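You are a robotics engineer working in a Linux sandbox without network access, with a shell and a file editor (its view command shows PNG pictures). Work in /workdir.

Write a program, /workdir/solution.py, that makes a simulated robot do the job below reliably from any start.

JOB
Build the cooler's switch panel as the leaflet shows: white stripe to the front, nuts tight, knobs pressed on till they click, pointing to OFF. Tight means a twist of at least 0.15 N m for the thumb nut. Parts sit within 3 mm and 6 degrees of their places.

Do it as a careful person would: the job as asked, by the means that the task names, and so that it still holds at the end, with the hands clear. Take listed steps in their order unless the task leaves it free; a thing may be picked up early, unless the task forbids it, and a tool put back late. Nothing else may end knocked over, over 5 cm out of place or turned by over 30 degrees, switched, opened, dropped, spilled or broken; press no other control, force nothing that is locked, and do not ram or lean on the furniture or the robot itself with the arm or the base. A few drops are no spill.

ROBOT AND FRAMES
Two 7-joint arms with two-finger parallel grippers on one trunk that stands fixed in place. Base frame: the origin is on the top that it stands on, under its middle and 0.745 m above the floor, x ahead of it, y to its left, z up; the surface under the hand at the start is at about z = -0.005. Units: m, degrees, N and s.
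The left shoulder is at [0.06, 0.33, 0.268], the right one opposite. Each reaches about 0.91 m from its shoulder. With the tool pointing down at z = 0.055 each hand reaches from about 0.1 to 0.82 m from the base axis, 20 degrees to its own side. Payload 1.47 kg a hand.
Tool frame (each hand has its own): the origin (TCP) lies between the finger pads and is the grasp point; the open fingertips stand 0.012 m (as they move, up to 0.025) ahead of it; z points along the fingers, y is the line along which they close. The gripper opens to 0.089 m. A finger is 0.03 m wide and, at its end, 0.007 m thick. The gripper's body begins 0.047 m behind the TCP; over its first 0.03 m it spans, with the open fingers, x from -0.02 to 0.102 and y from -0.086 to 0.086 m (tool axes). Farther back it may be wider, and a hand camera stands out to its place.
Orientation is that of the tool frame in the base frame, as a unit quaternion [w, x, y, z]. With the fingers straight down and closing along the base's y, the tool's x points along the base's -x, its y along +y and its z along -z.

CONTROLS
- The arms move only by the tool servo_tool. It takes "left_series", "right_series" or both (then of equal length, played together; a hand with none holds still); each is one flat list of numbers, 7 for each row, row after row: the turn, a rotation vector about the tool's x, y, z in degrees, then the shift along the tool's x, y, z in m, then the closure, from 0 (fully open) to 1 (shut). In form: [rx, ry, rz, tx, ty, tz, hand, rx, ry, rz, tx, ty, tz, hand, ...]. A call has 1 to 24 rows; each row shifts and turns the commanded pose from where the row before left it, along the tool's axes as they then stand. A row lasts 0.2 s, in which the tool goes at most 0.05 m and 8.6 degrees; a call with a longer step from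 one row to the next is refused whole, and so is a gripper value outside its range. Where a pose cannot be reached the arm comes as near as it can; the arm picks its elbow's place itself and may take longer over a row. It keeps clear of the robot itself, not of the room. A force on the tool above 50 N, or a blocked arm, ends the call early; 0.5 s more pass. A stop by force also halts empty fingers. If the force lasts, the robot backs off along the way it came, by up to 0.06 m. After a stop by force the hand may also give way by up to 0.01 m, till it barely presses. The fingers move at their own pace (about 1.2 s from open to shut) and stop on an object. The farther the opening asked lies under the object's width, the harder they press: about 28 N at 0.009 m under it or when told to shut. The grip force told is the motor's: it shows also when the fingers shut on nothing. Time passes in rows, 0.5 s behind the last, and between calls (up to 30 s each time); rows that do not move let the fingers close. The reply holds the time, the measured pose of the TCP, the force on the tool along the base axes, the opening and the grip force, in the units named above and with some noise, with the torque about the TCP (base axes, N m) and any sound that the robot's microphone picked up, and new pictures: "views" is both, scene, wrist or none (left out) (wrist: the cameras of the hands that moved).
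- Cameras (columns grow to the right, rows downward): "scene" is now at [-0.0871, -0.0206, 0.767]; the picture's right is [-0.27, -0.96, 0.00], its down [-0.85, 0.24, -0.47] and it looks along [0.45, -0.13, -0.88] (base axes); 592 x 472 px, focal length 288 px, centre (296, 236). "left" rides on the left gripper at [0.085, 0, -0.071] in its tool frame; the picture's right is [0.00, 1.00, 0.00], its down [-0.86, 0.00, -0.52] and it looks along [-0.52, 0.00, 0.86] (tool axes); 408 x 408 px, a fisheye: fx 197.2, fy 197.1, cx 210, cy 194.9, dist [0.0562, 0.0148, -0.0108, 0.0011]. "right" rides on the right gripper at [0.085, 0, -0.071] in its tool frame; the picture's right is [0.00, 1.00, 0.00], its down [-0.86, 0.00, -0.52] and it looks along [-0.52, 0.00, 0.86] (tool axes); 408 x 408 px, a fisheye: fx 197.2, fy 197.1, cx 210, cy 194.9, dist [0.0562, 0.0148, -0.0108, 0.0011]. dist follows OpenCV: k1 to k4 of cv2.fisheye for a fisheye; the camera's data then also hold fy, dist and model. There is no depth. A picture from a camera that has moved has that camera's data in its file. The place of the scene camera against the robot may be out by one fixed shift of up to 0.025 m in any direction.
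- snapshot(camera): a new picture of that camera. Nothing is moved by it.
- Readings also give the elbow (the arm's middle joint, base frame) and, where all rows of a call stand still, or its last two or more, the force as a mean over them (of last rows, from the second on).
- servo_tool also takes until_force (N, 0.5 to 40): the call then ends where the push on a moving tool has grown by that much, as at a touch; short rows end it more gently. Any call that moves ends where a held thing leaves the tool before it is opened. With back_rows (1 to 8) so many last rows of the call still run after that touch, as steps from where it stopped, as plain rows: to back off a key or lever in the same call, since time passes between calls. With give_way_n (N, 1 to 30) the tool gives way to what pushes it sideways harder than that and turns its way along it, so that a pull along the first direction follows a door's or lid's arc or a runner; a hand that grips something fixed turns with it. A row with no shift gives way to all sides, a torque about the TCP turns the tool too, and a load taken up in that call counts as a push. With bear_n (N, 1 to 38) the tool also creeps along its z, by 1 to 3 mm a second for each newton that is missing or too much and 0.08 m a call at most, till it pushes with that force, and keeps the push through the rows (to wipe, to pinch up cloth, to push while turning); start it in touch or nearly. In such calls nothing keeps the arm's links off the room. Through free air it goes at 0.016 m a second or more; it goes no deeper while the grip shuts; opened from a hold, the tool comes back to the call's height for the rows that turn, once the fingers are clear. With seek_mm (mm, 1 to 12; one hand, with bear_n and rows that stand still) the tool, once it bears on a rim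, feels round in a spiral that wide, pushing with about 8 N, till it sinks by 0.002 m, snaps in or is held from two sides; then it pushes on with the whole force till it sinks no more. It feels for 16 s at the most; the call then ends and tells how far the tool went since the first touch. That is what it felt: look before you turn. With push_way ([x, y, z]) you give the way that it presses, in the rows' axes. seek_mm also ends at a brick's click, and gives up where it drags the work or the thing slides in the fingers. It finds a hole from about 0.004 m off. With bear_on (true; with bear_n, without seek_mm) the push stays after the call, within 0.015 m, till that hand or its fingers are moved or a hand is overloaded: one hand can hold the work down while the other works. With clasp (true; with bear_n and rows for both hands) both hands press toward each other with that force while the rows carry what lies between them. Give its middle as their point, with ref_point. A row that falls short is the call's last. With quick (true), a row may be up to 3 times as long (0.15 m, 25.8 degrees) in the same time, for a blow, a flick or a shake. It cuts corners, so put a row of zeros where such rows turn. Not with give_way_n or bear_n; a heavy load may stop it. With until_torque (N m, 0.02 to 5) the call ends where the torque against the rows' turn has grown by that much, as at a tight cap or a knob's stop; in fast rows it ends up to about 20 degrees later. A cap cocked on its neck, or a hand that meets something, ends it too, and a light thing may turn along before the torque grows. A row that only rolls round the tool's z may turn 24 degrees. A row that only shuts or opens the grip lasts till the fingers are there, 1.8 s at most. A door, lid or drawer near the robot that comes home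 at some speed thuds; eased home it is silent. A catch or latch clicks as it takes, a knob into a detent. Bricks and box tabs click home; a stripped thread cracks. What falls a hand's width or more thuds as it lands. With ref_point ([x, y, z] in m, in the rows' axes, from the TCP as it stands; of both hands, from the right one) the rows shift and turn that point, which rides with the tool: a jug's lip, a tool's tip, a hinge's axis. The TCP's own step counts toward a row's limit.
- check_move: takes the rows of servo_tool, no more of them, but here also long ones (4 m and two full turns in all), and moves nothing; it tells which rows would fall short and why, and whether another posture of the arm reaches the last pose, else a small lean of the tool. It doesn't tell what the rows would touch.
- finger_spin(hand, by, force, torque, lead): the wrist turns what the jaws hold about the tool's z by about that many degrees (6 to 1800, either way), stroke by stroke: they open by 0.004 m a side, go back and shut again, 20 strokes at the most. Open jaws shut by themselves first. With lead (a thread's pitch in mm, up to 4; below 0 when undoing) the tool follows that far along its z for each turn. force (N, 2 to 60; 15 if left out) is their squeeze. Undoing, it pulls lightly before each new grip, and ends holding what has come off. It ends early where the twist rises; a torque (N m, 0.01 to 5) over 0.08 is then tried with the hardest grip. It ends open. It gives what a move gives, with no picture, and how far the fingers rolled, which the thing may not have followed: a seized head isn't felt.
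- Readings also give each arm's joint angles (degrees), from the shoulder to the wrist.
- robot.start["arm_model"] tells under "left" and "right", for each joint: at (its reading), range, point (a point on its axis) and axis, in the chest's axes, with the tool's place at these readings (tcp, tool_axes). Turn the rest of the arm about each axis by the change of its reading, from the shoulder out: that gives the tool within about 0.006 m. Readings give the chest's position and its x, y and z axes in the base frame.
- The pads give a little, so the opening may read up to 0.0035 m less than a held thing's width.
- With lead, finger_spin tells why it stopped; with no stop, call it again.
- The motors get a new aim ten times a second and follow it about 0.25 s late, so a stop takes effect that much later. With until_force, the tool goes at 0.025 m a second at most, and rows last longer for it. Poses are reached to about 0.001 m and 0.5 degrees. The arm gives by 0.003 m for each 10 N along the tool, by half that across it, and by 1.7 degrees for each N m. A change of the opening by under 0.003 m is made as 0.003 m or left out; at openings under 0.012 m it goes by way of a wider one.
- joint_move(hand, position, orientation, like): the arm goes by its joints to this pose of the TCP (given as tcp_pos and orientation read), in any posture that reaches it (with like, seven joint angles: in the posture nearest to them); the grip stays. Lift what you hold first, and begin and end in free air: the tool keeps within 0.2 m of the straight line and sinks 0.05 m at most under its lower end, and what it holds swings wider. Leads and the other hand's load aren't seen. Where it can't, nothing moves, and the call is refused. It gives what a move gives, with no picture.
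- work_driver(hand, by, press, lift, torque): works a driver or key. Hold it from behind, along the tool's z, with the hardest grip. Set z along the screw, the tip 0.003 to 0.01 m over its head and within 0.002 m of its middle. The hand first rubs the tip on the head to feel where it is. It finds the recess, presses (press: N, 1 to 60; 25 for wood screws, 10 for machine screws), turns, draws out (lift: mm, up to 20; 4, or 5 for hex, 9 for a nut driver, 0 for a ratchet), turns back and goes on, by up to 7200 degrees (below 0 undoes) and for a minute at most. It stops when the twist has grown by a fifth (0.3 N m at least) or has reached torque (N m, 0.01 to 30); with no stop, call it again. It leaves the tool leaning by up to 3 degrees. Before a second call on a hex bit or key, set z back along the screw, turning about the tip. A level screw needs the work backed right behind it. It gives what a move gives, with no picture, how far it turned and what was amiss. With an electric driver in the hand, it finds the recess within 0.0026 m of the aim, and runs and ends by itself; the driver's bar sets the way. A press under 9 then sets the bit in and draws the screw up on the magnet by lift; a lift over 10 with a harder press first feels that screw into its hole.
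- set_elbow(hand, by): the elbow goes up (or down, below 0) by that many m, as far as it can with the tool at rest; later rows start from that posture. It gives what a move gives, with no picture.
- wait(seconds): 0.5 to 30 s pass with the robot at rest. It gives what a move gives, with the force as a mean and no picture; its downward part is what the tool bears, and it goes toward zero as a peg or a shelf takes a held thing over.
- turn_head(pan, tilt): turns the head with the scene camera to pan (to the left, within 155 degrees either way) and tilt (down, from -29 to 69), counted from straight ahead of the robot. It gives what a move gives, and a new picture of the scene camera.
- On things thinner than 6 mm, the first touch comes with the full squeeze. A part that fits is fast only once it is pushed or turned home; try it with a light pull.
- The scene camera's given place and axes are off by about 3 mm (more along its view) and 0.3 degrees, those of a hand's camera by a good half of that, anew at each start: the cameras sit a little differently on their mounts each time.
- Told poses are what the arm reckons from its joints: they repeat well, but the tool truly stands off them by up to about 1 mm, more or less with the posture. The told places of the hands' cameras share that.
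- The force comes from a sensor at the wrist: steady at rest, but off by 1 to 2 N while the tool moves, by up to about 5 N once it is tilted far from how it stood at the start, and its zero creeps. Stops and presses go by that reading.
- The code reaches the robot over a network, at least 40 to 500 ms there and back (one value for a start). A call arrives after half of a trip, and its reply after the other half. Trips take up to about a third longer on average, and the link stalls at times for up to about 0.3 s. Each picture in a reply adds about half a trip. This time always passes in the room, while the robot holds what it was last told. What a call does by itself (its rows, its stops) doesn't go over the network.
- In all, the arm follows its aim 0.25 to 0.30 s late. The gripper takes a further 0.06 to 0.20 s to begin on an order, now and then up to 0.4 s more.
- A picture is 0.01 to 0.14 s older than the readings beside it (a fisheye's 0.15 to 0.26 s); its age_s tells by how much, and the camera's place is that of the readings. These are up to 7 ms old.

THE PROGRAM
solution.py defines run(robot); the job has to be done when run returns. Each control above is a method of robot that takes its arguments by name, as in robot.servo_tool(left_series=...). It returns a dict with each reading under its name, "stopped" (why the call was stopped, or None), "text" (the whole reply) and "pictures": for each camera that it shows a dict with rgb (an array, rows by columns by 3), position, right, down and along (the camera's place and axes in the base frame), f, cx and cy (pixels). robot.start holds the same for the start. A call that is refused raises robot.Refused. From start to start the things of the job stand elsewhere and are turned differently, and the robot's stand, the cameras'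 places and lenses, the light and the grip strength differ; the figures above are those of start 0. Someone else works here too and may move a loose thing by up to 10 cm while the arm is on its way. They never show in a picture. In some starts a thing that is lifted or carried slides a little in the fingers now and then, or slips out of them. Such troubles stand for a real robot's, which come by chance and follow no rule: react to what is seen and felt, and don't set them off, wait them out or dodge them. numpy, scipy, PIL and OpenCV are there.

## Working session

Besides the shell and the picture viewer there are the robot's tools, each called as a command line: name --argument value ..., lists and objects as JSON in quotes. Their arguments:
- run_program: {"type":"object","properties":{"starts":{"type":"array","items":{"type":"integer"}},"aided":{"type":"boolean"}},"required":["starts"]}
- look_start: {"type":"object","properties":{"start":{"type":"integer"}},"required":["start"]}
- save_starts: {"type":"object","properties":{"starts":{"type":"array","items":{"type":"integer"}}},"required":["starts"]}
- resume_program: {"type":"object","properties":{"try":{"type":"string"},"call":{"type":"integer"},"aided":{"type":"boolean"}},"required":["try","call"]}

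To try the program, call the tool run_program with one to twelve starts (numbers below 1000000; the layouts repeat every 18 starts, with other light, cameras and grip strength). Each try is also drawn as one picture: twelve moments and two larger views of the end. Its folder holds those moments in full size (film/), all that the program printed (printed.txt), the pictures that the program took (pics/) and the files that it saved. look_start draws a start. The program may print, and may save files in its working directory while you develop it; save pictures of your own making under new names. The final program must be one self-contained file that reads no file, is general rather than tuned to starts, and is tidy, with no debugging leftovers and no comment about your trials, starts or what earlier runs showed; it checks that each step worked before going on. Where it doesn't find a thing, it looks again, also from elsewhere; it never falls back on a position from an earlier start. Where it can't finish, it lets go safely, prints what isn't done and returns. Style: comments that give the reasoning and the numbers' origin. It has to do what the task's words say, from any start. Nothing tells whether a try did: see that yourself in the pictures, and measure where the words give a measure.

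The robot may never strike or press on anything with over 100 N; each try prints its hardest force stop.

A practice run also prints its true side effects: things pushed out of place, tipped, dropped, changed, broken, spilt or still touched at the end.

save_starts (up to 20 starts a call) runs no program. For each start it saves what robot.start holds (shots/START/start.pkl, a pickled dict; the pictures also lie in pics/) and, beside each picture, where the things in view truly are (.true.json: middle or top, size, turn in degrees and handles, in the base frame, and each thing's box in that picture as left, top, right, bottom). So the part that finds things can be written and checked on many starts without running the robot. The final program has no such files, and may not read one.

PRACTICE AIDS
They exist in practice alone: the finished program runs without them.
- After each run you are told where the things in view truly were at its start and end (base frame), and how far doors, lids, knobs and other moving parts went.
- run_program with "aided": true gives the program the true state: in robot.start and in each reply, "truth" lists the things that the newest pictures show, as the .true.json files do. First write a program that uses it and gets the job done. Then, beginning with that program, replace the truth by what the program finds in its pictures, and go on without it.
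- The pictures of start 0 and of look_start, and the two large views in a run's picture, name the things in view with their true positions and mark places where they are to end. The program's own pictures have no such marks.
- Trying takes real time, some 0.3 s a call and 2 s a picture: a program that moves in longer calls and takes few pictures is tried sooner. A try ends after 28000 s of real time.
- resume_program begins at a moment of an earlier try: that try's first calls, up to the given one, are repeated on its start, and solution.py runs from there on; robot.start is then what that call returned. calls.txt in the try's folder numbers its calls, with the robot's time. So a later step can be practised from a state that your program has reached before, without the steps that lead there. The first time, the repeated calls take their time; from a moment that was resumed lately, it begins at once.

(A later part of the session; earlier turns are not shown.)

```bash
cd /workdir && cat src/e_body.py src/f_arm.py
```

```text
# ----------------------------------------------------------------------------
# The robot's body: kinematics and a coat of balls for clearance
# ----------------------------------------------------------------------------

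# Steps from joint to joint with all joints at zero, worked out from arm_model.
# The left arm is the right one's mirror image.
SHOULDER = {'left': np.array([0.06, 0.33, 0.268]), 'right': np.array([0.06, -0.33, 0.268])}
SENSE = {'left': np.array([-1, 1, -1, 1, -1, 1, -1]), 'right': np.ones(7)}
STEPS = np.array([[0, 0, 0], [0, 0, 0], [0, 0, 293], [52.5, 0, 0], [-77.5, 0, 342.5], [0, 0, 0], [-76, 0, 97]]) * MM
TOOL_LENGTH = 0.1498
RANGES = np.array([[-175, 175], [-116, 118], [-175, 175], [-3, 181], [-175, 175], [-95, 178], [-175, 175]])

# Link (7 is the tool), centre and radius in mm, laid over pictures of the arms.
BALLS = np.array([
    (0, 0, 0, -255, 62), (0, 0, 0, -200, 48), (0, 0, 0, -150, 48), (0, 0, 0, -100, 50), (0, 0, 0, -50, 52),
    (0, 0, -15, 0, 55), (0, 0, 30, 0, 55),
    (1, 0, 70, 0, 54), (1, 0, 82, 60, 40), (1, 0, 72, 125, 50), (1, 0, 30, 135, 52), (1, 0, 0, 150, 52),
    (2, 0, 0, -80, 48), (2, 20, 0, -40, 50), (2, 52, 25, 0, 52), (2, 52, -25, 0, 50),
    (3, 0, -62, 0, 46), (3, -35, -70, 55, 36), (3, -75, -58, 115, 44), (3, -77, 0, 108, 50),
    (4, 0, 0, -175, 46), (4, 0, 0, -125, 46), (4, 0, -48, -70, 38), (4, 0, -55, 0, 40),
    (5, 0, 0, 0, 45), (5, -76, 0, -22, 46), (5, -76, 0, 15, 44), (5, -76, 0, 55, 42),
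    (7, 0, 0, -145, 42), (7, 0, 0, -110, 42), (7, -38, 0, -97, 24), (7, 0, 30, -70, 24), (7, 0, -30, -70, 24),
    (7, 90, 0, -86, 23), (7, 58, 0, -108, 14),
])
PILLAR = Shape(box('slate', -92, 80, -76, 76, -15, 2), cyl('white', 64, 0, 22), cyl('white', 48, 0, 260),
               box('white', -105, 0, -28, 28, 15, 50))
MAST = Shape(cyl('grey', 54, -15, 48), cyl('black', 44, 48, 85), box('black', -70, 68, -23, 23, 85, 104),
             cyl('black', 36, 88, 114, x=-78))
POLE = Shape(box('black', -16, 16, -16, 16, 0, 660), box('black', -100, 120, -110, 110, 640, 800))
POLE_POSE = pose([0, 0, 0.1], turn(1, -14))


def finger_balls(gap):
    """Rows like those of BALLS for the fingertips' corners, the fingers and the knuckles."""
    g, tip = gap / 2 / MM, fingertip(gap) / MM
    half = [(x, g + y, tip, 0) for x in (-15, -7.5, 0, 7.5, 15) for y in (0, 7)]
    half += [(x, g + 6, tip - z, 6) for x in (-10, 0, 10) for z in (24, 36)] + [(0, g * 0.6 + 36, -48, 22)]
    return np.array([(7, x, s * y, z, radius) for x, y, z, radius in half for s in (1, -1)])


def link_frames(side, joints):
    """Origins (..., 8, 3) and axes (..., 8, 3, 3) of the seven links and the tool."""
    joints = np.asarray(joints) * SENSE[side]
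    origin, axes, origins, frames = SHOULDER[side], np.eye(3), [], []
    for i in range(7):
        origin = origin + axes @ STEPS[i]
        axes = axes @ turn(2 - i % 2, joints[..., i])
        origins.append(np.broadcast_to(origin, axes.shape[:-1]))
        frames.append(axes)
    origins.append(origin + axes[..., 2] * TOOL_LENGTH)
    frames.append(axes * [-1, -1, 1])
    return np.stack(origins, -2), np.stack(frames, -3)


def tool_at(side, joints):
    origins, frames = link_frames(side, joints)
    return pose(origins[7], frames[7])


def ball_centres(side, joints, balls=BALLS):
    origins, frames = link_frames(side, joints)
    link, local = balls[:, 0].astype(int), balls[:, 1:4] * MM
    local[link < 7, 1] *= SENSE[side][0]
    return origins[..., link, :] + np.einsum('...nij,nj->...ni', frames[..., link, :, :], local)


def postures(side, tool, rolls=np.arange(-168, 169, 4.0)):
    """All joint sets that give a tool pose, solved exactly for a row of last-joint angles."""
    axes6 = (tool[:3, :3] * [-1, -1, 1]) @ turn(2, -rolls)
    wrist = tool[:3, 3] - tool[:3, 2] * TOOL_LENGTH - axes6 @ STEPS[6] - SHOULDER[side]
    upper, fore = STEPS[2] + STEPS[3], STEPS[4]

    def slope(v):
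        return np.degrees(np.arctan2(v[..., 0], v[..., 2]))

    found = []
    with np.errstate(invalid='ignore'):
        cos = (norm(wrist) ** 2 - norm(upper) ** 2 - norm(fore) ** 2) / (2 * norm(upper) * norm(fore))
        q4 = np.degrees(np.arccos(cos)) + slope(upper) - slope(fore)
        in4, in6 = turn(1, -q4) @ upper + fore, np.einsum('nji,nj->ni', axes6, wrist)
        first = np.degrees(np.arcsin(-in6[:, 1] / in4[:, 0]))
        for q5 in (first, 180 - first):
            q6 = slope(np.einsum('nij,nj->ni', turn(2, -q5), in4)) - slope(in6)
            m = axes6 @ turn(1, -q6) @ turn(2, -q5) @ turn(1, -q4)
            for s in (1, -1):
                q1, q3 = np.degrees(np.arctan2([s * m[:, 1, 2], s * m[:, 2, 1]], [s * m[:, 0, 2], -s * m[:, 2, 0]]))
                found.append(np.c_[q1, s * np.degrees(np.arccos(m[:, 2, 2])), q3, q4, q5, q6, rolls])
        joints = wrap(np.concatenate(found))
    return joints[slack(joints) > 6] * SENSE[side]


def slack(joints):
    """Degrees left to the nearest joint's end."""
    return np.minimum(joints - RANGES[:, 0], RANGES[:, 1] - joints).min(-1)


def self_gap(centres):
    """Room between an arm's forearm and hand on one side and its pillar and upper arm on the other."""
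    near, far = BALLS[:, 0] <= 1, BALLS[:, 0] >= 4
    between = norm(centres[..., near, None, :] - centres[..., None, far, :])
    return (between - (BALLS[near, 4, None] + BALLS[far, 4]) * MM).min((-1, -2))


def downward(yaw, pitch=0.0):
    """Tool axes with the fingers down, the camera behind them, leaning ahead by pitch."""
    return turn(2, yaw) @ turn(1, -pitch) @ np.diag([-1.0, 1, -1])


# ----------------------------------------------------------------------------
# The room and the arms.  The robot's own controls don't see the room, so every
# posture and every way is checked here first.
# ----------------------------------------------------------------------------

class Room:
    """What is known of the surroundings."""

    def __init__(self, robot):
        self.height = -0.005  # The bench top as told, until the cameras have measured it.
        self.body = [Thing('mast', MAST, pose()), Thing('pole', POLE, POLE_POSE),
                     *[Thing('pillar', PILLAR, pose(at * [1, 1, 0])) for at in SHOULDER.values()]]
        self.wall, self.leaflet = Thing('wall', WALL), Thing('leaflet', LEAFLET)
        self.chassis, self.parts = Thing('chassis', CHASSIS_IN_JIG), all_parts()
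        self.mishaps = []  # The arm and the tool pose of each step that went wrong.
        self.arms = [Arm(robot, self, side) for side in SHOULDER]

    def things(self, but=None):
        """All that lies or stands on the bench."""
        return [t for t in (self.leaflet, self.chassis, *self.parts) if t.pose is not None and t is not but]

    def gaps(self, centres, radii, but=None):
        """The room that a set of balls has to spare, with one column for each obstacle."""
        # Big balls are links, whose place the servo may shift; the fingertips go where they are told.
        margin = np.where(radii > 0.03, 0.02, np.where(radii > 0.01, 0.005, 0.001))
        columns = [centres[..., 2] - self.height - radii - margin]
        columns += [t.gap(centres, radii + margin) for t in self.things(but)]
        columns += [t.gap(centres, radii + 0.01) for t in self.body]
        if self.wall.pose is not None:
            columns.append(self.wall.gap(centres, radii + 0.03))
        return np.stack(columns, -1).min(-2)

    def view(self, picture, arm=None, joints=None):
        """The view of a picture just taken or, with joints, of one that arm could take from there."""
        screens = self.body + [t for t in self.things() if t is self.leaflet]
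        neighbours = [self.chassis, *self.parts]
        centres, radii, told = [], [], camera_of(picture)
        for a in self.arms:
            at = joints if a is arm and joints is not None else a.joints
            balls = BALLS[BALLS[:, 0] < 5] if a is arm else BALLS
            centres.append(ball_centres(a.side, at, balls))
            radii.append(balls[:, 4] * MM)
            screens.append(Thing('fingers', finger_shape(a.gap), a.tool if at is a.joints else tool_at(a.side, at)))
            if a.load:
                screens.append(Thing(a.load.name, a.load.shape, a.load.pose))
                neighbours.remove(a.load)
        if joints is not None:
            told = tool_at(arm.side, joints) @ arm.mount
        return View(picture, told, arm, screens, neighbours, np.concatenate(centres), np.concatenate(radii))


def rows_between(start, target, step):
    """Servo rows, without the closure, along the straight line between two poses."""
    twist = Rotation.from_matrix(start[:3, :3].T @ target[:3, :3]).as_rotvec()
    way = start[:3, :3].T @ (target[:3, 3] - start[:3, 3])
    count = int(np.ceil(max(norm(way) / step, np.degrees(norm(twist)) / 8, 0.5)))
    return [[*np.degrees(twist / count), *Rotation.from_rotvec(-twist * i / count).apply(way / count)]
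            for i in range(count)]


STILL = [0.0] * 6
OPEN = 0.089
# How far a degree of each joint moves the hand, against a degree of the first.
WEIGHTS = np.array([1, 1, 0.8, 0.8, 0.6, 0.6, 0.35])
# Joints two to six with the hand 0.58 m high, out of the other's way, and with
# the hand 0.19 m from its pillar, which lets it pass the mast.
DRAWN_UP, FOLDED = (-22, 0, 75, 0, 127), (-58, 0, 144, 0, 94)


class Arm:
    def __init__(self, robot, room, side):
        self.robot, self.room, self.side = robot, room, side
        self.read(robot.start)
        self.closure = 0.0
        self.picture = robot.start['pictures'][side]
        self.mount = inverse(self.tool) @ camera_of(self.picture)
        self.lens_error = np.eye(4)
        self.load, self.in_hand = None, None
        self.column = Thing('waiting arm', Shape(cyl('white', 72, 200, 850)), pose(SHOULDER[side] * [1, 1, 0]))
        self.random = np.random.default_rng(0)

    @property
    def other(self):
        return next(a for a in self.room.arms if a is not self)

    def read(self, reply):
        w, x, y, z = reply[self.side + '_orientation']
        self.tool = pose(reply[self.side + '_tcp_pos'], Rotation.from_quat([x, y, z, w]).as_matrix())
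        self.joints = np.array(reply[self.side + '_joint angles'])
        self.force = np.array(reply[self.side + '_wrist_force'])
        self.twist = reply[self.side + '_torque'][2]
        self.gap = reply[self.side + '_finger_gap']

    def call(self, control, **arguments):
        reply = getattr(self.robot, control)(**arguments)
        for arm in self.room.arms:
            arm.read(reply)
        if self.load:
            self.load.pose = self.tool @ self.in_hand
        return reply

    def series(self, rows):
        return {self.side + '_series': [float(v) for row in rows for v in (*row, self.closure)]}

    def servo(self, rows, **options):
        """Plays rows.  A stop is trouble unless the call asked for one."""
        for first in range(0, len(rows), 24):
            reply = self.call('servo_tool', **self.series(rows[first:first + 24]), **options)
            if reply['stopped']:
                if not {'until_force', 'until_torque', 'seek_mm'} & set(options):
                    raise Trouble(reply['stopped'])
                break
        return reply

    def slide(self, target, step=0.02, **options):
        return self.servo(rows_between(self.tool, target, step), **options)

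    def can_slide(self, target):
        rows = rows_between(self.tool, target, 0.03)
        return 'fall short' not in self.robot.check_move(**self.series(rows))['text']

    def settle(self, target, tolerance=0.25 * MM):
        """Brings the tool over target more finely than one move does.

        The joints stick through steps under a millimetre, so each correction goes by
        way of a point 5 mm higher and a little aside, which sets them all sliding alike.
        """
        outward = unit((target[:3, 3] - SHOULDER[self.side]) * [1, 1, 0])
        detour = nudged(target, [*(5 * UP + 2 * np.cross(UP, outward)) * MM, 0, 0, 0.02])
        for _ in range(5):
            self.servo(rows_between(self.tool, detour, 0.02) + rows_between(detour, target, 0.003))
            if norm((self.tool - target)[:2, 3]) < tolerance:
                break

    def shift(self, by, step=0.02, **options):
        return self.slide(shifted(self.tool, by), step, **options)

    def roll(self, degrees, step=24, **options):
        count = int(abs(degrees) / step) + 1
        return self.servo([[0, 0, degrees / count, 0, 0, 0]] * count, **options)

    def grip(self, gap):
        self.closure = float(np.clip(1 - gap / OPEN, 0, 1))
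        self.servo([STILL])

    def look(self, target=None):
        """A picture from the hand, here or at target.  It lags by a quarter second, hence the rows of rest."""
        rows = [STILL] if target is None else rows_between(self.tool, target, 0.02) + [STILL] * 2
        return self.room.view(self.servo(rows, views='wrist')['pictures'][self.side], self)

    def study(self, point):
        """Views of a point from here and from as nearly straight over it as there is room.

        From straight over, errors of height and shaded sides don't shift what is seen.
        """
        here, views = self.tool, [self.look()]
        for share in (1, 0.5):
            over = shifted(here, share * (point - views[0].eye) * [1, 1, 0])
            if self.slid_posture(self.joints, over, self.gap) is not None and self.can_slide(over):
                views.append(self.look(over))
                self.slide(here)
                break
        return views

    def spare(self, joints, gap, work=None):
        """The room to spare in each of some postures, with one column for each obstacle.

        The part that is worked on counts neither as an obstacle nor as a load.
        """
        balls = [BALLS[9:], finger_balls(gap)]
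        if self.load and not work:
            points = self.load.shape.rims()[0]
            balls.append([(7, *p, 2) for p in apply(self.in_hand, points[::len(points) // 60 + 1]) / MM])
        balls = np.concatenate(balls)
        centres, radii = ball_centres(self.side, joints, balls), balls[:, 4] * MM
        gaps = self.room.gaps(centres, radii, work or self.load)
        # The robot's own guard sets in where the balls are 16 to 22 mm apart.
        return np.c_[gaps, self.other.column.gap(centres, radii).min(-1), self_gap(ball_centres(self.side, joints)) - 0.02]

    def between(self, joints, others):
        """The least room between this arm in each of some postures and the other in any of its."""
        balls = BALLS[5:]  # The pillars stand still, and count as part of the room.
        theirs = ball_centres(self.other.side, np.atleast_2d(others), balls)
        radii = (balls[:, 4:] + np.tile(balls[:, 4], len(theirs))) * MM
        return np.array([(cdist(centres, theirs.reshape(-1, 3)) - radii).min()
                         for centres in ball_centres(self.side, np.atleast_2d(joints), balls)])

    def plain_postures(self, count, heights, pitches=(0,)):
        """Random postures with the whole arm in one upright plane."""
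        found = []
        while len(found) < count:
            place = SHOULDER[self.side] * [1, 1, 0] + [self.random.uniform(0.2, 0.55), 0, self.random.uniform(*heights)]
            joints = postures(self.side, pose(place, downward(180, self.random.choice(pitches))), np.zeros(1))
            for q in np.repeat(joints[np.abs(joints[:, 4]) < 1][:1], 4, 0):
                q[[0, 6]] = self.random.uniform(-160, 160, 2)
                found.append(q)
        return np.array(found)

    def swings(self, bend, roll, step):
        """One bend of the arm, swung all round by its first joint."""
        return np.array([[q, *bend, roll] for q in self.joints[0] + np.arange(-300, 301, step) if abs(q) < 165])

    def nearest_posture(self, tool, like):
        joints = postures(self.side, tool, np.clip(like[6] * SENSE[self.side][6] + np.arange(-30, 30.1), -168, 168))
        return joints[np.abs(joints - like).sum(1).argmin()] if len(joints) else None

    def slid_posture(self, start, tool, gap, work=None):
        """The posture in which a short straight move from start ends, or None if it is not clear and smooth."""
        joints = self.nearest_posture(tool, start)
        if joints is None or np.abs(joints - start).max() > 45:
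            return None
        return joints if self.spare(np.linspace(start, joints, 4)[1:], gap, work).min() >= 0 else None

    def route(self, goal, barred):
        """Postures that lead to goal by straight, clear joint moves (a lazily checked road map)."""
        def spare(joints):
            apart_by = self.between(joints, self.other.joints) - 0.05
            # Loose parts are 40 mm tall at most, and may have been moved since they were seen.
            aloft = link_frames(self.side, joints)[0][:, 7, 2] - self.room.height - 0.09
            return np.c_[self.spare(joints, self.gap), apart_by, aloft]

        def clear(a, b):
            way = np.linspace(a, b, int(np.abs((b - a) * WEIGHTS).max() / 3) + 3)
            gaps, tips = spare(way), link_frames(self.side, way)[0][:, 7]
            # joint_move takes a way of its own if the straight one swings 0.2 m wide or sinks 0.05 m.
            direct = cdist(tips, np.linspace(tips[0], tips[-1], 20)).min(1).max() < 0.16
            direct &= tips[:, 2].min() > min(tips[0, 2], tips[-1, 2]) - 0.035
            return direct and (gaps >= np.minimum(np.minimum(gaps[0], gaps[-1]) - 0.003, 0.015)).all()

        if self.between(goal, self.other.joints)[0] < 0.012:
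            raise NoWay('the arms are in each other\'s way')
        ends = np.array([self.joints, goal])
        raised = [self.nearest_posture(shifted(tool, lift * UP + out * unit(tool[:3, 3] - SHOULDER[self.side]) * [1, 1, 0]), q)
                  for q, tool in zip(ends, (self.tool, tool_at(self.side, goal)))
                  for lift in (0.03, 0.1, 0.22) for out in (-0.1, 0, 0.15)]
        plain = self.plain_postures(200, (0.12, 0.5))
        plain[::2, 6] = ends[self.random.integers(2, size=len(plain[::2])), 6]
        stops = np.vstack([*(q for q in raised if q is not None), plain, np.linspace(*ends, 5)[1:-1],
                           self.swings(DRAWN_UP, goal[6], 30), *(self.swings(FOLDED, roll, 30) for roll in (-100, 100))])
        nodes = np.concatenate([ends, stops[spare(stops).min(1) > 0.01]])
        # Low ways are preferred, since a part may slip out of the fingers.
        heights = link_frames(self.side, nodes)[0][:, 7, 2]
        cost = cdist(nodes * WEIGHTS, nodes * WEIGHTS) + 20 + 100 * (heights + heights[:, None])
        for a, b in barred:
            cost[np.ix_(norm(nodes - a) < 10, norm(nodes - b) < 10)] = 0
        passed = np.zeros(cost.shape, bool)
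        for attempt in range(400):
            # As long moves keep failing, chains of short ones are favoured, which thread narrow passages.
            before, path = dijkstra(cost ** min(1 + attempt // 40, 4), indices=0, return_predecessors=True)[1], [1]
            if before[1] < 0:
                break
            while path[0]:
                path.insert(0, before[path[0]])
            for a, b in zip(path, path[1:]):
                passed[a, b] = passed[a, b] or clear(nodes[a], nodes[b])
                if not passed[a, b]:
                    cost[a, b] = cost[b, a] = 0
                    break
            else:
                short = [0]
                while short[-1] != 1:
                    short.append(next(b for b in path[::-1] if passed[short[-1], b] or clear(nodes[short[-1]], nodes[b])))
                return nodes[short[1:]]
        raise NoWay(f'the {self.side} arm has no clear way')

    def follow(self, goal):
        """Moves through free air into the posture goal, while the other arm stays put."""
        barred = []
        for _ in range(4):
            if np.abs(goal - self.joints).max() < 0.5:
                return
            for joints in self.route(goal, barred):
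                tool = tool_at(self.side, joints)
                x, y, z, w = Rotation.from_matrix(tool[:3, :3]).as_quat().tolist()
                try:
                    reply = self.call('joint_move', hand=self.side, position=tool[:3, 3].tolist(),
                                      orientation=[w, x, y, z], like=joints.tolist())
                except self.robot.Refused:
                    note('refused', self.side, self.joints, joints)  #D
                    barred.append((self.joints, joints))
                    break
                note('move', self.side, tool[:3, 3], joints.round(), 'off', np.abs(joints - self.joints).max())  #D
                if reply['stopped']:
                    raise Trouble(reply['stopped'])
            else:
                return
        raise NoWay(f'the {self.side} arm refuses the move')

    def travel(self, goal):
        """Moves into the posture goal.  Only one arm is out at a time: the other draws up first."""
        self.other.withdraw(np.linspace(self.joints, goal, 6))
        self.follow(goal)

    def withdraw(self, others):
        """Draws up, swung as little as will keep clear of some postures of the other arm."""
        joints = self.swings(DRAWN_UP, self.joints[6], 15)
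        joints = joints[self.spare(joints, self.gap).min(1) > 0.01]
        price = np.abs(joints[:, 0] - self.joints[0]) - 4000 * np.minimum(self.between(joints, others), 0.08)
        for choice in joints[np.argsort(price)]:
            try:
                return self.follow(choice)
            except NoWay:
                continue
```

```bash
cd /workdir && cat src/g_survey.py src/h_parts.py src/i_plan.py
```

```text
# ----------------------------------------------------------------------------
# Getting to know the bench
# ----------------------------------------------------------------------------

def first_look(robot, room):
    """Finds the chassis, the leaflet and the wall roughly, before any arm moves."""
    picture = robot.start['pictures']['scene']
    for pan in (0, 35, -35, None):
        views = [room.view(picture)]
        chart = Chart(views, room.height + 0.008, (0.35, 0), (0.42, 0.72))
        # The robot faces the bench, so the chassis's back points more ahead than behind.
        likeness, chassis = chart.find(CHASSIS_IN_JIG, range(-180, 0, 5))
        chassis[2, 3] = room.height
        leaflet, quality = find_leaflet(views, chassis)
        if likeness > 0.2 and quality > 0.45:
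            room.wall.pose = Chart(views, room.height).wall(chassis)
            room.chassis.pose, room.leaflet.pose = chassis, leaflet
            return
        if pan is not None:
            picture = robot.turn_head(pan=pan, tilt=62)['pictures']['scene']
    raise Trouble('the chassis and the leaflet are not to be seen')


def sweep(room, spots, views, count, heights=(0.2, 0.34), sharpness=600):
    """Adds up to count hand views, each time the one that shows most of what is still poorly seen.

    Sharpness is in pixels a metre on the bench, summed over the views as squares.
    """
    def seen(view):
        scale = view.picture['f'] * (view.eye[2] - room.height) / norm(spots - view.eye) ** 2
        return np.minimum(view.shows(spots, grow=0.012) * (scale / sharpness) ** 2, 0.7)

    offers = []
    for arm in room.arms:
        joints = arm.plain_postures(240, heights, (0, -15, -25))
        offers += [(arm, q, seen(room.view(arm.picture, arm, q))) for q in joints[arm.spare(joints, arm.gap).min(1) > 0.03]]
    known = sum((seen(view) for view in views), np.zeros(len(spots)))
    for _ in range(count):
        gains = [np.sqrt(np.minimum(known + new, 1)).mean() - np.sqrt(np.minimum(known, 1)).mean() for *_, new in offers]
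        # Past 80 degrees of its first joint an arm has to thread by the mast.
        effort = [1 + norm((q - arm.joints) * WEIGHTS) / 400 + (q[0] > 80) + (arm.tool[2, 3] > 0.5) for arm, q, _ in offers]
        best = np.argmax(np.divide(gains, effort))
        if gains[best] < 0.005:
            break
        arm, joints, _ = offers.pop(best)
        try:
            arm.travel(joints)
        except NoWay:
            note('noway', arm.side, arm.joints.round(), joints.round())  #D
            continue
        views.append(arm.look())
        known += seen(views[-1])
        note('sweep', arm.side, gains[best], np.minimum(known, 1).mean())  #D
    return views


def on_bench(room, points):
    """Whether points are over the bench, which is 0.8 m deep, and within a hand's reach."""
    depth = -apply(inverse(room.wall.pose), points)[..., 1]
    reach = np.minimum(*[norm((points - at)[..., :2]) for at in SHOULDER.values()])
    return (depth > 0.04) & (depth < 0.82) & (reach < 0.85)


def bench_spots(room, centre, radius):
    """A grid over a round piece of the bench."""
    grid = np.mgrid[-1:1:25j, -1:1:25j, 0:1].reshape(3, -1).T
    spots = [*centre[:2], room.height + 0.015] + grid[norm(grid) <= 1] * radius
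    return spots[on_bench(room, spots)]


def measure_bench(room, views):
    """Replaces the scene camera's rough places by those from the hands, which also give the height."""
    rough = room.chassis.pose
    chart = Chart(views, room.height + 0.008, rough[:2, 3], (0.24, 0.24))
    chassis = chart.find(CHASSIS_IN_JIG, yaw_of(rough) + np.arange(-6, 6.1, 2))[1]
    chassis[2, 3] = room.height
    room.chassis.pose, quality = refine(views, CHASSIS_IN_JIG, chassis, LEVEL, (4, 3, 2, 2))
    note('chassis', room.chassis.pose, quality)  #D
    if quality < 0.4:
        raise Trouble('the hand cameras do not find the chassis')
    room.chassis.pose = calibrate(views, room.arms, room.chassis.shape, room.chassis.pose)
    room.chassis.shape = CHASSIS
    room.height = room.chassis.pose[2, 3]
    shift = (room.chassis.pose - rough)[:3, 3]
    room.wall.pose = shifted(room.wall.pose, shift)
    leaflet, room.leaflet.pose = shifted(room.leaflet.pose, shift), None
    room.leaflet.pose = refine(views, LEAFLET_FACE, leaflet, reaches=(8, 5, 3, 2))[0]
    note('leaflet', room.leaflet.pose, apart(leaflet, room.leaflet.pose))  #D


# ----------------------------------------------------------------------------
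# The parts: how each is found and how it may be held
# ----------------------------------------------------------------------------

# A part that is there scores over the first; other things hardly ever reach the second.
LIKELY, SURE = 0.2, 0.5


class Part(Thing):
    """A loose part.

    widths maps each yaw of the hand against the part to the part's width there, in mm.
    tips are the heights of the fingertips over its foot, the best first, and offsets places along it.
    period is the turn after which it fits its seat again, and mark tells its front from its back.
    """

    def __init__(self, name, shape, widths, tips, period, mark=None, offsets=(0,)):
        super().__init__(name, shape)
        self.widths, self.tips, self.period, self.mark, self.offsets = widths, tips, period, mark, offsets
        self.round = shape.round[0]
        self.seated = False

    def holds(self, pitches):
        """The price, the tool's pose in the part's frame and the part's width for each way to hold it."""
        for pitch, (yaw, width), tip, offset in itertools.product(pitches, self.widths.items(), self.tips, self.offsets):
            price = 3 * abs(pitch) + 30 * self.tips.index(tip) + 2 * abs(offset)
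            # A leaning finger, 30 mm wide, dips one corner.
            dip, axes = abs(np.sin(np.radians(pitch))), downward(yaw, pitch)
            tips = np.array([offset, 0, max(tip + 6 * dip, 3 + 15 * dip)]) * MM
            yield price, pose(tips - fingertip(width * MM) * axes[:, 2], axes), width * MM

    def fit(self, views, poses, span=0.018):
        """A score from 0 to 1 and the pose that fits best near one of some poses, which go once round."""
        gains, poses = aim(views, self.shape, poses, span)
        crests = [i for i in np.argsort(-gains) if gains[i] >= max(gains[i - 1], np.roll(gains, -1)[i])]
        fits = [refine(views, self.shape, poses[i], ON_BENCH[:5] + (0,) if self.round else ON_BENCH, (3, 2, 2))
                for i in crests[:4]]
        return max(((quality * resemblance(views, self.shape, at), at) for at, quality in fits), key=lambda f: f[0])

    def face(self, views, at):
        """The pose at, turned so that the part's mark is where the views show it."""
        if self.mark:
            for turns in (np.arange(0, 360, 8), np.arange(-6, 6.1)) if self.round else ((0, 180),):
                at = max((at @ pose(yaw=t) for t in turns), key=lambda p: mark_evidence(views, self.shape, p, *self.mark))
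        return at


def all_parts():
    def all_round(width, first=0):
        return dict.fromkeys(range(first, 360, 30), width)

    # The fingertips stay over the 8 mm high frames and rings, and over the feet of lamp and fuse holder.
    parts = [Part(colour + ' switch', switch_shape(colour), {0: 26, 90: 30, 180: 26, 270: 30}, (10,), 360, ('brass', 'bench'))
             for colour in ('yellow', 'black', 'blue')]
    parts += [Part('fuse holder', FUSE, all_round(13), (15,), 30), Part('pilot lamp', LAMP, all_round(12), (14.5,), 30),
              Part('capacitor', CAPACITOR, {0: 36, 90: 18, 180: 36, 270: 18}, (12,), 180),
              Part('face plate', PLATE, {0: 58, 180: 58}, (9, 14), 360, ('white', 'navy'), (0, 30, -30, 60, -60))]
    parts += [Part('thumb nut', NUT, all_round(22), (4,), 30) for _ in range(2)]
    # A knob has twelve flats.  Taken by its corners it would turn in the fingers.
    return parts + [Part('pointer knob', KNOB, all_round(38, 15), (3.5, 8), 360, ('red', 'white')) for _ in range(3)]


def peaks(layer, where):
    """The cells of a layer's local maxima, the highest first."""
    cells = np.argwhere((layer == cv2.dilate(layer, np.ones((5, 5)))) & (layer > 0.15) & where)
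    return cells[np.argsort(-layer[tuple(cells.T)])]


def dark_spots(views, height, centre, span):
    """The capacitor's top is as grey as the bench: it shows by its dark, colourless sides alone."""
    chart = Chart(views, height + 0.006, centre, (span, span))
    dark = np.clip(-chart.tints[..., 0], 0, 0.3) * (norm(chart.tints[..., 1:]) < 0.1)
    return 10 * (blurred(dark, 4) - blurred(dark, 10)) * np.minimum(chart.weight / 400 ** 2, 1)


def find_parts(room, views, wanted, centre, span):
    """Gives a pose to each wanted part that the views show within span of centre."""
    chart = Chart(views, room.height + 0.016, centre, (span, span))
    cells = np.stack(np.indices(chart.weight.shape), -1)
    ground = chart.points(cells) * [1, 1, 0] + (room.height + 0.003) * UP
    free = (chart.weight > 1) & on_bench(room, ground)
    for thing in room.body + room.things():
        free[free] = thing.gap(ground[free], 0.006, 0) > 0
    for part in sorted(wanted, key=lambda p: (p.shape is CAPACITOR, -p.shape.size)):
        if part.shape is PLATE:
            likeness, at = chart.find(PLATE, range(0, 180, 4), free, rim=10)
            hints = [(likeness, at[:3, 3], yaw_of(at) + np.arange(-2, 3))]
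        else:
            layer = dark_spots(views, room.height, centre, span) if part.shape is CAPACITOR else chart.likeness(part.shape)
            hints = [(layer[tuple(cell)], chart.points(cell), [0] if part.round else range(0, part.period, 15))
                     for cell in peaks(layer, free)[:6 if part.shape is CAPACITOR else 3]]
        found = []
        for likeness, place, yaws in hints:
            near = sorted((v for v in views if v.shows(place[None])[0]), key=lambda v: norm(v.eye - place))
            score, at = part.fit(near[:5] or views[-1:], [pose([*place[:2], room.height], yaw=yaw) for yaw in yaws])
            note('cand', part.name, score, at, likeness)  #D
            if score > LIKELY:
                found.append((score * likeness, at, near))
            if score > SURE:
                break
        if found:
            score, at, near = max(found, key=lambda f: f[0])
            part.pose = part.face(near, at)
            free[free] = part.gap(ground[free], 0.008, 0) > 0
            note('found', part.name, score, part.pose)  #D


# ----------------------------------------------------------------------------
# Planning: which hand takes a part, how, and whether it has to be set down on the way
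# ----------------------------------------------------------------------------

# hold is the tool's pose in the part's frame; joints are those of the hand hovering over it.
Grasp = namedtuple('Grasp', 'price arm hold width opening joints')
Plan = namedtuple('Plan', 'price grasp goal joints final')
LET_GO = 8 * MM  # How far the fingers open past a part to release it.


def hover_over(room, tool):
    """The pose back along the fingers from which a held part clears the 55 mm studs."""
    return tool @ pose([0, 0, max(room.height + 0.12 - tool[2, 3], 0.06) / tool[2, 2]])


class Planner:
    """Prices the ways of moving one part.  A price counts roughly in degrees of wrist travel."""

    def __init__(self, room, part):
        self.room, self.part, self.known = room, part, {}

    def reach(self, arm, tool, gap):
        """The price of working at a tool pose and the posture for hovering over it, or None."""
        key = (arm, gap, *np.round(tool, 4).flat)
            self.known[key] = self.work_out(arm, tool, gap)

    def work_out(self, arm, tool, gap):
        hover = hover_over(self.room, tool)
        joints = postures(arm.side, tool)
        if not len(joints):
            return None
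        balls = np.concatenate([BALLS[BALLS[:, 0] == 7], finger_balls(gap)])
        centres = np.array([apply(m, balls[:, 1:4] * MM) for m in np.linspace(tool, hover, 5)])
        gaps = self.room.gaps(centres, balls[:, 4] * MM, self.part).min(0)
        if gaps.min() < 0:
            return None
        fixed = 4000 * np.clip(0.01 - gaps[1:], 0, None).sum()
        for culprit, at in self.room.mishaps:
            distance, angle = apart(at, tool)
            fixed += (culprit is arm and distance < 0.08) * (50 + 150 * (angle < 20))
        # Behind the mast is hard to get to.
        x, y, _ = hover[:3, 3] - SHOULDER[arm.side]
        fixed += 100 * (np.degrees(np.arctan2(y, x)) * SENSE[arm.side][0] > 115)
        # Plain postures are best: the arm in one plane and off its joints' ends.
        price = np.abs(joints) @ [0, 0, 0.6, 0, 1, 0, 0.1] + 4 * np.clip(25 - slack(joints), 0, None)
        for batch in np.array_split(np.argsort(price), len(joints) // 24 + 1):
            spare = arm.spare(joints[batch], gap, self.part)
            prices = fixed + price[batch] + 1500 * np.clip(0.02 - spare[:, -7:], 0, None).sum(1)
            for k in [k for k in np.argsort(prices) if spare[k].min() >= 0][:3]:
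                high = arm.slid_posture(joints[batch[k]], hover, gap, self.part)
                if high is not None:
                    return prices[k], high
        return None

    def grasps(self, at, pitches):
        """All ways to take the part where it stands at a pose, the cheapest first."""
        found = []
        for arm, (price, hold, width) in itertools.product(self.room.arms, self.part.holds(pitches)):
            for extra, opening in ((0, width + 2 * LET_GO), (40, width + LET_GO)):
                way = self.reach(arm, at @ hold, opening)
                if way:
                    found.append(Grasp(price + extra + way[0], arm, hold, width, opening, way[1]))
                    break
        return sorted(found, key=lambda grasp: grasp.price)

    def carry(self, grasps, goals, final):
        """The cheapest plan that takes the part to one of some poses in one go, or None."""
        plans = []
        for grasp, goal in itertools.product(grasps, goals):
            way = self.reach(grasp.arm, goal @ grasp.hold, grasp.width + LET_GO)
            if way:
                swing = norm((way[1] - grasp.joints) * WEIGHTS)
                plans.append(Plan(grasp.price + way[0] + 0.2 * swing, grasp, goal, way[1], final))
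        return min(plans, key=lambda plan: plan.price, default=None)

    def resting_places(self):
        """Lists of poses at free spots of the bench, first those that suit both arms."""
        room, shape = self.room, self.part.shape
        spots = bench_spots(room, room.chassis.middle, 0.5)
        spots = spots[room.bench.find_simplex(spots[:, :2]) >= 0] * [1, 1, 0] + room.height * UP
        obstacles = room.body + room.things(self.part)
        free = np.min([thing.gap(spots + 0.01 * UP, 0, 0.2) for thing in obstacles], 0)
        stretch = [np.abs(norm((spots - at)[:, :2]) - 0.42) for at in SHOULDER.values()]
        price = np.max(stretch, 0) + np.min(stretch, 0) - 4 * np.minimum(free, 0.1)
        rim = shape.rims()[0][::4]
        for _ in range(8):
            spot = spots[price.argmin()]
            price[norm(spots - spot) < 0.1] += 1
            poses = [pose(spot, yaw=yaw_of(room.chassis.pose) + yaw) for yaw in range(0, 360, 30)]
            yield [at for at in poses if min(thing.gap(apply(at, rim), 0).min() for thing in obstacles) > 0.025]

    def plan(self, seat):
        """The next move on the part's way to its seat."""
        seats = [seat @ pose(yaw=yaw) for yaw in range(0, 360, self.part.period)]
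        grasps = self.grasps(self.part.pose, (0,))
        plans = [self.carry(grasps, seats, True)]
        if not plans[0] or plans[0].price > 300:
            if not grasps or grasps[0].price > 150:
                grasps = self.grasps(self.part.pose, (0, 15, -15, 27, -27, 39, -39, 50, -50))
            grasps = [g for arm in self.room.arms for g in [g for g in grasps if g.arm is arm][:3]]
            for poses in self.resting_places():
                for at in poses[:self.part.period // 30]:
                    first = self.carry(grasps, poses if self.part.period == 30 else [at], False)
                    second = first and self.carry(self.grasps(at, (0,)), seats, True)
                    if second:
                        plans.append(first._replace(price=first.price + second.price + 150))
                if len(plans) > 3:
                    break
        if not any(plans):
            raise Trouble(f'no hand can bring the {self.part.name} to its seat')
        return min(filter(None, plans), key=lambda plan: plan.price)
```

```bash
cd /workdir && cat src/j_work.py; cat dev/lib.py dev/rp.py dev/kp.py dev/t13.py
```

```text
# ----------------------------------------------------------------------------
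# Taking, carrying and setting in
# ----------------------------------------------------------------------------

def search(room, wanted, centre, radius):
    """Looks for some parts around a place, and then all over the bench."""
    for part in wanted:
        part.pose = None
    for centre, radius, count in ((centre, radius, 4), (room.chassis.middle, 0.7, 14)):
        views = sweep(room, bench_spots(room, centre, radius), [], count, (0.14, 0.28), 1300)
        find_parts(room, views, [p for p in wanted if p.pose is None], centre, radius + 0.04)
        if all(part.pose is not None for part in wanted):
            return
    raise Trouble(f'the {next(p for p in wanted if p.pose is None).name} is not to be found')


def measure_part(arm, part):
    """Measures the part under a hovering hand.  False if it is no longer as it was."""
    views = arm.study(part.middle)
    yaws = [0] if part.round else range(-4, 5, 2) if part.shape is PLATE else range(0, part.period, 15)
    score, at = part.fit(views, [part.pose @ pose(yaw=yaw) for yaw in yaws])
    at = part.face(views, at)
    at, quality = refine(views, part.shape, at, (0.01, 0.01, 0.0005 * (len(views) - 1), 0, 0, 0.3 * (not part.round)), (2, 1.5))
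    distance, angle = apart(at, part.pose)
    note('measure', part.name, len(views), score, quality, at, distance * 1000, angle, true_of(part, at))  #D
    keep('measure', part=part.name, views=views, at=at)  #D
    if score < LIKELY:
        search(arm.room, [part], part.middle, 0.14)
        return False
    part.pose = at
    return distance < 0.01 and angle < 12


def measure_load(arm, view):
    """How the held part lies in the fingers."""
    own = View(view.picture, arm.mount, arm, [Thing('fingers', finger_shape(arm.gap), np.eye(4))])
    at, quality = refine([own], arm.load.shape, arm.in_hand, (0.003, 0.001, 0, 0, 0, 0), (4, 2, 1.5))
    note('load', arm.load.name, quality, (at - arm.in_hand)[:3, 3] * 1000, arm.gap, true_of(arm.load, arm.load.pose))  #D
    keep('load', part=arm.load.name, views=[own], at=arm.in_hand)  #D


def take(part, grasp):
    arm, tool = grasp.arm, part.pose @ grasp.hold
    hover = hover_over(arm.room, tool)
    arm.slide(hover)
    if not arm.can_slide(tool):
        raise NoWay(f'the {arm.side} hand cannot get down to the {part.name}')
    if arm.slide(tool, 0.005, until_force=4)['stopped']:
        raise Trouble(f'the fingers met something on the way down to the {part.name}')
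    arm.grip(0)
    note('grip', part.name, arm.gap, (inverse(tool) @ arm.tool)[:3, 3] * 1000, arm.force)  #D
    if abs(arm.gap - grasp.width) > 2 * MM:
        arm.grip(grasp.opening)
        raise Trouble(f'the fingers shut to {arm.gap / MM:.0f} mm, which is not the width of the {part.name}')
    # The fingers centre the part and square it up; along them it stays where it was seen.
    arm.load, arm.in_hand = part, inverse(grasp.hold)
    arm.in_hand[::2, 3] = (inverse(arm.tool) @ part.pose)[::2, 3]
    measure_load(arm, arm.look())  #D
    measure_load(arm, arm.look(hover))


def measure_seat(arm, seat):
    """The seat's pose as the hovering hand sees it, which takes in that arm's own errors."""
    room, chassis = arm.room, arm.room.chassis
    views = arm.study(apply(chassis.pose, seat.place + seat.entry * UP))
    keep('seat', part=seat.name, views=views, at=chassis.pose, place=seat.place)  #D
    if seat.pin:
        at, quality = refine(views, seat.pin, chassis.pose @ pose(seat.place), (0.002, 0.002, 0, 0, 0, 0), (4, 2, 1.5))
        note('pin', len(views), quality, (inverse(chassis.pose) @ at)[:3, 3] * 1000)  #D
        return at
    at, quality = refine(views, CHASSIS, chassis.pose, LEVEL, (4, 2, 1.5))
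    note('seat', len(views), quality, inverse(chassis.pose) @ at)  #D
    chassis.pose = at
    return at @ pose(seat.place)


def lower(arm, goal, entry, rest=0.0):
    """Lowers the held part to goal from over the height of its first possible touch.  True if it got there."""
    target = goal @ inverse(arm.in_hand)
    high = shifted(target, (entry + 4 * MM) * UP)
    arm.slide(shifted(target, (arm.tool - target)[2, 3] * UP))
    if not arm.can_slide(target):
        raise NoWay(f'the {arm.side} hand cannot get down with the {arm.load.name}')
    arm.settle(high)
    note('settled', (inverse(high) @ arm.tool)[:3, 3] * 1000, apart(high, arm.tool)[1], yaw_of(inverse(high) @ arm.tool), arm.force)  #D
    for force, step in ((3, 2 * MM), (8, 0.7 * MM)):
        arm.shift(((target - arm.tool)[2, 3] - 4 * MM) * UP, step, until_force=force)
        note('touch', force, (inverse(target) @ arm.tool)[:3, 3] * 1000, yaw_of(inverse(high) @ arm.tool), arm.force)  #D
        if (arm.tool - target)[2, 3] < rest + 2.5 * MM:
            return True
    arm.shift((high - arm.tool)[2, 3] * UP, 0.005)
    return False


def release(arm):
    part, arm.load = arm.load, None
    arm.grip(arm.gap + LET_GO)
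    view = arm.look(hover_over(arm.room, arm.tool))
    at, quality = refine([view], part.shape, part.pose, ON_BENCH[:5] + (0.3 * (not part.round),), (4, 2, 1.5))
    note('released', part.name, quality, inverse(arm.room.chassis.pose) @ at, true_of(part, part.pose))  #D
    keep('released', part=part.name, views=[view], at=part.pose)  #D


def tighten(arm):
    """Runs the held nut down its stud stroke by stroke, till the wrist feels it tight."""
    opening = arm.gap + LET_GO
    rolls = np.arange(-180, 181, 5)
    joints = arm.joints + np.outer(rolls, np.eye(7)[6] * SENSE[arm.side])
    barred = rolls[(arm.spare(joints, opening, arm.load).min(1) < 0) | (np.abs(joints[:, 6]) > 160)]
    ahead = max(barred[barred > 0].min(initial=185) - 5, 0)
    stroke = min(ahead - barred[barred < 0].max(initial=-185) - 5, 180)
    note('stroke', ahead, stroke, arm.joints)  #D
    turned, zero = 0, arm.force
    while turned < 3600:
        reply = arm.roll(ahead, 24 if turned < 1500 else 10, until_torque=0.1)
        turned += ahead
        note('turn', turned, arm.twist, arm.force - zero, arm.tool, arm.gap, arm.joints, reply['stopped'])  #D
        if reply['stopped']:
            for _ in range(12):
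                arm.roll(2)
                note('  tight', arm.twist, arm.tool, arm.gap)  #D
                if arm.twist > 0.22:
                    return
            return
        arm.grip(opening)
        arm.roll(-stroke)
        arm.grip(0)
        ahead = stroke


def click(arm):
    """Presses the held knob down till it snaps on."""
    zero, snapped = arm.force, False
    while not snapped and (arm.force - zero)[2] < 30:
        snapped = 'snap' in arm.shift([*(arm.force - zero)[:2] * 0.15 * MM, -1.5 * MM])['text']
        note('press', snapped, arm.force - zero, arm.tool)  #D
    arm.shift((arm.force - zero)[2] * 0.3 * MM * UP)


Seat = namedtuple('Seat', 'name place entry rest pin finish')


def leaflet_steps():
    """The seats in the leaflet's order."""
    def seat(name, x, z, entry, rest=0, pin=None, finish=None):
        return Seat(name, np.array([x, 0, z]) * MM, entry * MM, rest * MM, pin, finish)

    return [seat('yellow switch', 72, 11, 8), seat('black switch', 0, 11, 8), seat('blue switch', -72, 11, 8),
            seat('fuse holder', 36, 11, 8), seat('pilot lamp', -36, 11, 8), seat('capacitor', -110, 11, 9),
            seat('face plate', 0, 11, 28),
            *[seat('thumb nut', x, 37, 18, 5.4, STUD, tighten) for x in (-137, 137)],
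            *[seat('pointer knob', x, 38, 13, 1.5, SHAFT, click) for x in (-72, 0, 72)]]


def try_seat(room, seat):
    """One go at filling a seat.  False if the part has only come nearer to it."""
    at = room.chassis.pose @ pose(seat.place)
    plan, part = min(((Planner(room, p).plan(at), p) for p in room.parts if p.name == seat.name and not p.seated),
                     key=lambda choice: choice[0].price)
    grasp, arm = plan.grasp, plan.grasp.arm
    note('PLAN', part.name, arm.side, plan.price, plan.final, grasp.hold, grasp.joints.round(), plan.joints.round())  #D
    goal = plan.goal
    if part.shape is PLATE and plan.final:
        room.doing = arm, plan.goal @ grasp.hold
        arm.travel(plan.joints)
        goal = measure_seat(arm, seat)
    room.doing = arm, part.pose @ grasp.hold
    arm.grip(grasp.opening)
    arm.travel(grasp.joints)
    if not measure_part(arm, part):
        return False
    take(part, grasp)
    room.doing = arm, plan.goal @ grasp.hold
    arm.travel(plan.joints)
    measure_load(arm, arm.look())  #D
    if not plan.final:
        if not lower(arm, goal, 2 * MM):
            raise Trouble(f'the {part.name} met something over the bench')
        release(arm)
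        return False
    if part.shape is not PLATE:
        goal = measure_seat(arm, seat) @ inverse(at) @ plan.goal
    for ahead, aside in ((0, 0), (0.8, 0), (-0.8, 0), (0, 0.8), (0, -0.8), (1.6, 0), (-1.6, 0)):
        if lower(arm, shifted(goal, arm.tool[:3, :2] @ [ahead, aside] * MM), seat.entry, seat.rest):
            break
    else:
        raise Trouble(f'the {part.name} does not go in')
    if seat.finish:
        seat.finish(arm)
    release(arm)
    part.seated, part.pose = True, goal
    return True


def survey(robot, room):
    first_look(robot, room)
    views = [room.view(arm.picture, arm) for arm in room.arms]
    for arm in room.arms:
        arm.shift(max(0.35 - arm.tool[2, 3], 0) * UP, 0.04)
    sweep(room, bench_spots(room, room.chassis.middle, 0.5), views, 10)
    measure_bench(room, views)
    find_parts(room, views, room.parts, room.chassis.middle, 0.66)
    missing = [part for part in room.parts if part.pose is None]
    if missing:
        search(room, missing, room.chassis.middle, 0.4)
    room.bench = Delaunay([thing.pose[:2, 3] for thing in room.body + room.things()])


def run(robot):
    room = Room(robot)
    survey(robot, room)
    for seat in leaflet_steps():
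        for _ in range(5):
            if try_seat(room, seat):
                break
    print('done')
import glob,pickle,sys,time,json
for _f in sorted(glob.glob('/workdir/src/*.py')): exec(compile(open(_f).read(),_f,'exec'))
from vt import tile,load,pics
np.set_printoptions(precision=4,suppress=True,linewidth=170)
def overlay(v,items,size=None,scale=5,masked=True):
    U=[borders(v,s,T)[1] for s,T in items];uv=np.concatenate(U)
    if not len(uv): return np.zeros((10,10,3),np.uint8)
    c=(uv.min(0)+uv.max(0))/2
    w,h=size if size else (uv.max(0)-uv.min(0)+16).astype(int)
    M=np.array([[scale,0,(w/2-c[0])*scale],[0,scale,(h/2-c[1])*scale]])
    im=cv2.warpAffine(np.ascontiguousarray(v.picture['rgb']),M,(int(w*scale),int(h*scale)),flags=cv2.INTER_CUBIC)
    im=np.clip(im*1.3,0,255).astype(np.uint8)
    for p in uv@M[:,:2].T+M[:,2]: cv2.circle(im,(int(round(p[0])),int(round(p[1]))),1,(255,0,255),-1)
    return im
def fmt(T): return f'{(T[:3,3]*1000).round(2)} yaw {yaw_of(T):.2f} lean {lean_of(T):.2f}'
class FakeArm:
    def __init__(s,n): s.side=n;s.lens_error=np.eye(4)
    def take(s,r):
        q=r[s.side+'_orientation'];s.tool=pose(r[s.side+'_tcp_pos'],Rotation.from_quat([*q[1:],q[0]]).as_matrix());s.gap=r[s.side+'_finger_gap']
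from lib import *
import lib
lib.note=lambda *a:None
class R:
    def __init__(s,start): s.start=start
def both(d):
    L=pickle.load(open(glob.glob(f'/workdir/runs/{d}')[-1]+'/log.pkl','rb'));return L if isinstance(L,tuple) else (L,[])
def logof(d): return both(d)[0]
def truths(L):
    out=[]
    for _,_,r in L:
        for t in r.get('truth',[]):
            if not any(t['name']==o['name'] and norm(np.array(t['centre'])-o['centre'])<0.005 for o in out): out.append(t)
    for t in out:
        T=pose([*t['centre'][:2],t['foot_top_z'][0]],yaw=t['yaw'])
        if 'switch' in t['name']: T=T@pose([0,-0.004,0])
        if 'chassis' in t['name']: T=T@pose([0,0,-0.006])
        t['T']=T
    return out
def replay(n):
    L=logof(f'01[01]_start{n}');rb=R(L[0][2]);room=Room(rb);first_look(rb,room)
    views=[room.view(a.picture,a) for a in room.arms]
    for _,k,r in L[1:]:
        for a in room.arms: a.read(r)
        for a in room.arms:
            if a.side in r.get('pictures',{}): views.append(room.view(r['pictures'][a.side],a))
    return room,views,truths(L),L
ALL=[0,1,2,3,5,6,7,8,9,10,11,13,14,15,16,17]
if __name__=='__main__':
    E=[]
    for n in ALL:
        L=logof(f'01[01]_start{n}')
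        for c,k,r in L:
            if c=='joint_move':
                s=k['hand'];q=np.array(r[s+'_joint angles']);d=norm(ball_centres(s,q)-ball_centres(s,np.array(k['like']))).max();E.append((d,norm(np.array(r[s+'_tcp_pos'])-k['position'])))
                if d>0.015: print(n,np.round(k['like']),np.round(q-k['like']),round(d,3))
    print(np.percentile(E,[50,90,100],axis=0))
    room,views,tr,L=replay(7)
    tile([v.picture['rgb'] for v in views],4,'/tmp/a.png')
from rp import *
SH={p.name:p.shape for p in all_parts()};SH['chassis']=CHASSIS
PT={p.name:p for p in all_parts()}
for k in PT: PT[k].shape=SH[k]
def keeps(d):
    L,K=both(d)
    for k in K:
        k['views']=[View(v['picture'],v['camera'],FakeArm('x'),[Thing(n,SH.get(n) or Shape(*s),p) for n,s,p in v['screens']],[Thing(n,SH[n],p) for n,p in v['neighbours']],v['centres'],v['radii']) for v in k['views']]
        c,a,r=[l for l in L[:k['call']] if l[0]=='servo_tool'][-1];k['side']='left' if 'left_series' in a else 'right';A=FakeArm(k['side']);A.take(r);k['tool']=A.tool;k['reply']=r
    return L,K
from fake import *
import lib,sys
from rp import truths,logof,replay
lib.note=lambda *a:None
def setup(n):
    rb=Fake(n);room=Room(rb);first_look(rb,room)
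    tr=truths(logof(f'01[01]_start{n}')) if n not in (4,12) else truths([(0,0,{'truth':things(n)})])
    for a in room.arms: a.slide(shifted(a.tool,max(0.35-a.tool[2,3],0.001)*UP),0.04)
    room.chassis.pose=[t for t in tr if 'chassis' in t['name']][0]['T'];room.height=room.chassis.pose[2,3]
    for p in room.parts:
        c=[t for t in tr if t['name']==p.name]
        if c: p.pose=c[0]['T'];tr=[t for t in tr if t is not c[0]]
    room.bench=Delaunay([t.pose[:2,3] for t in room.body+room.things()]);return room
if __name__=='__main__':
  for n,i,pit in ((7,1,(0,15,30,45,-30,-45)),(14,1,(0,))):
    room=setup(n);p=room.parts[i];print(n,fmt(p.pose),fmt(room.wall.pose))
    for g in Planner(room,p).grasps(p.pose,pit)[:4]:
        a=g.arm;a.grip(g.opening);print(a.side,round(g.price),g.joints.round(),(tool_at(a.side,g.joints)[:3,2:].T).ravel().round(2),a.spare(g.joints[None],g.opening)[0,-6:])
        for lift,out in ((0.03,-0.1),(0.1,-0.1),(0.1,0)):
            tool=tool_at(a.side,g.joints);q=a.nearest_posture(shifted(tool, lift * UP + out * unit(tool[:3, 3] - SHOULDER[a.side]) * [1, 1, 0]), g.joints)
            if q is not None: print('    ',q.round(),a.spare(q[None],g.opening)[0,-6:])
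```

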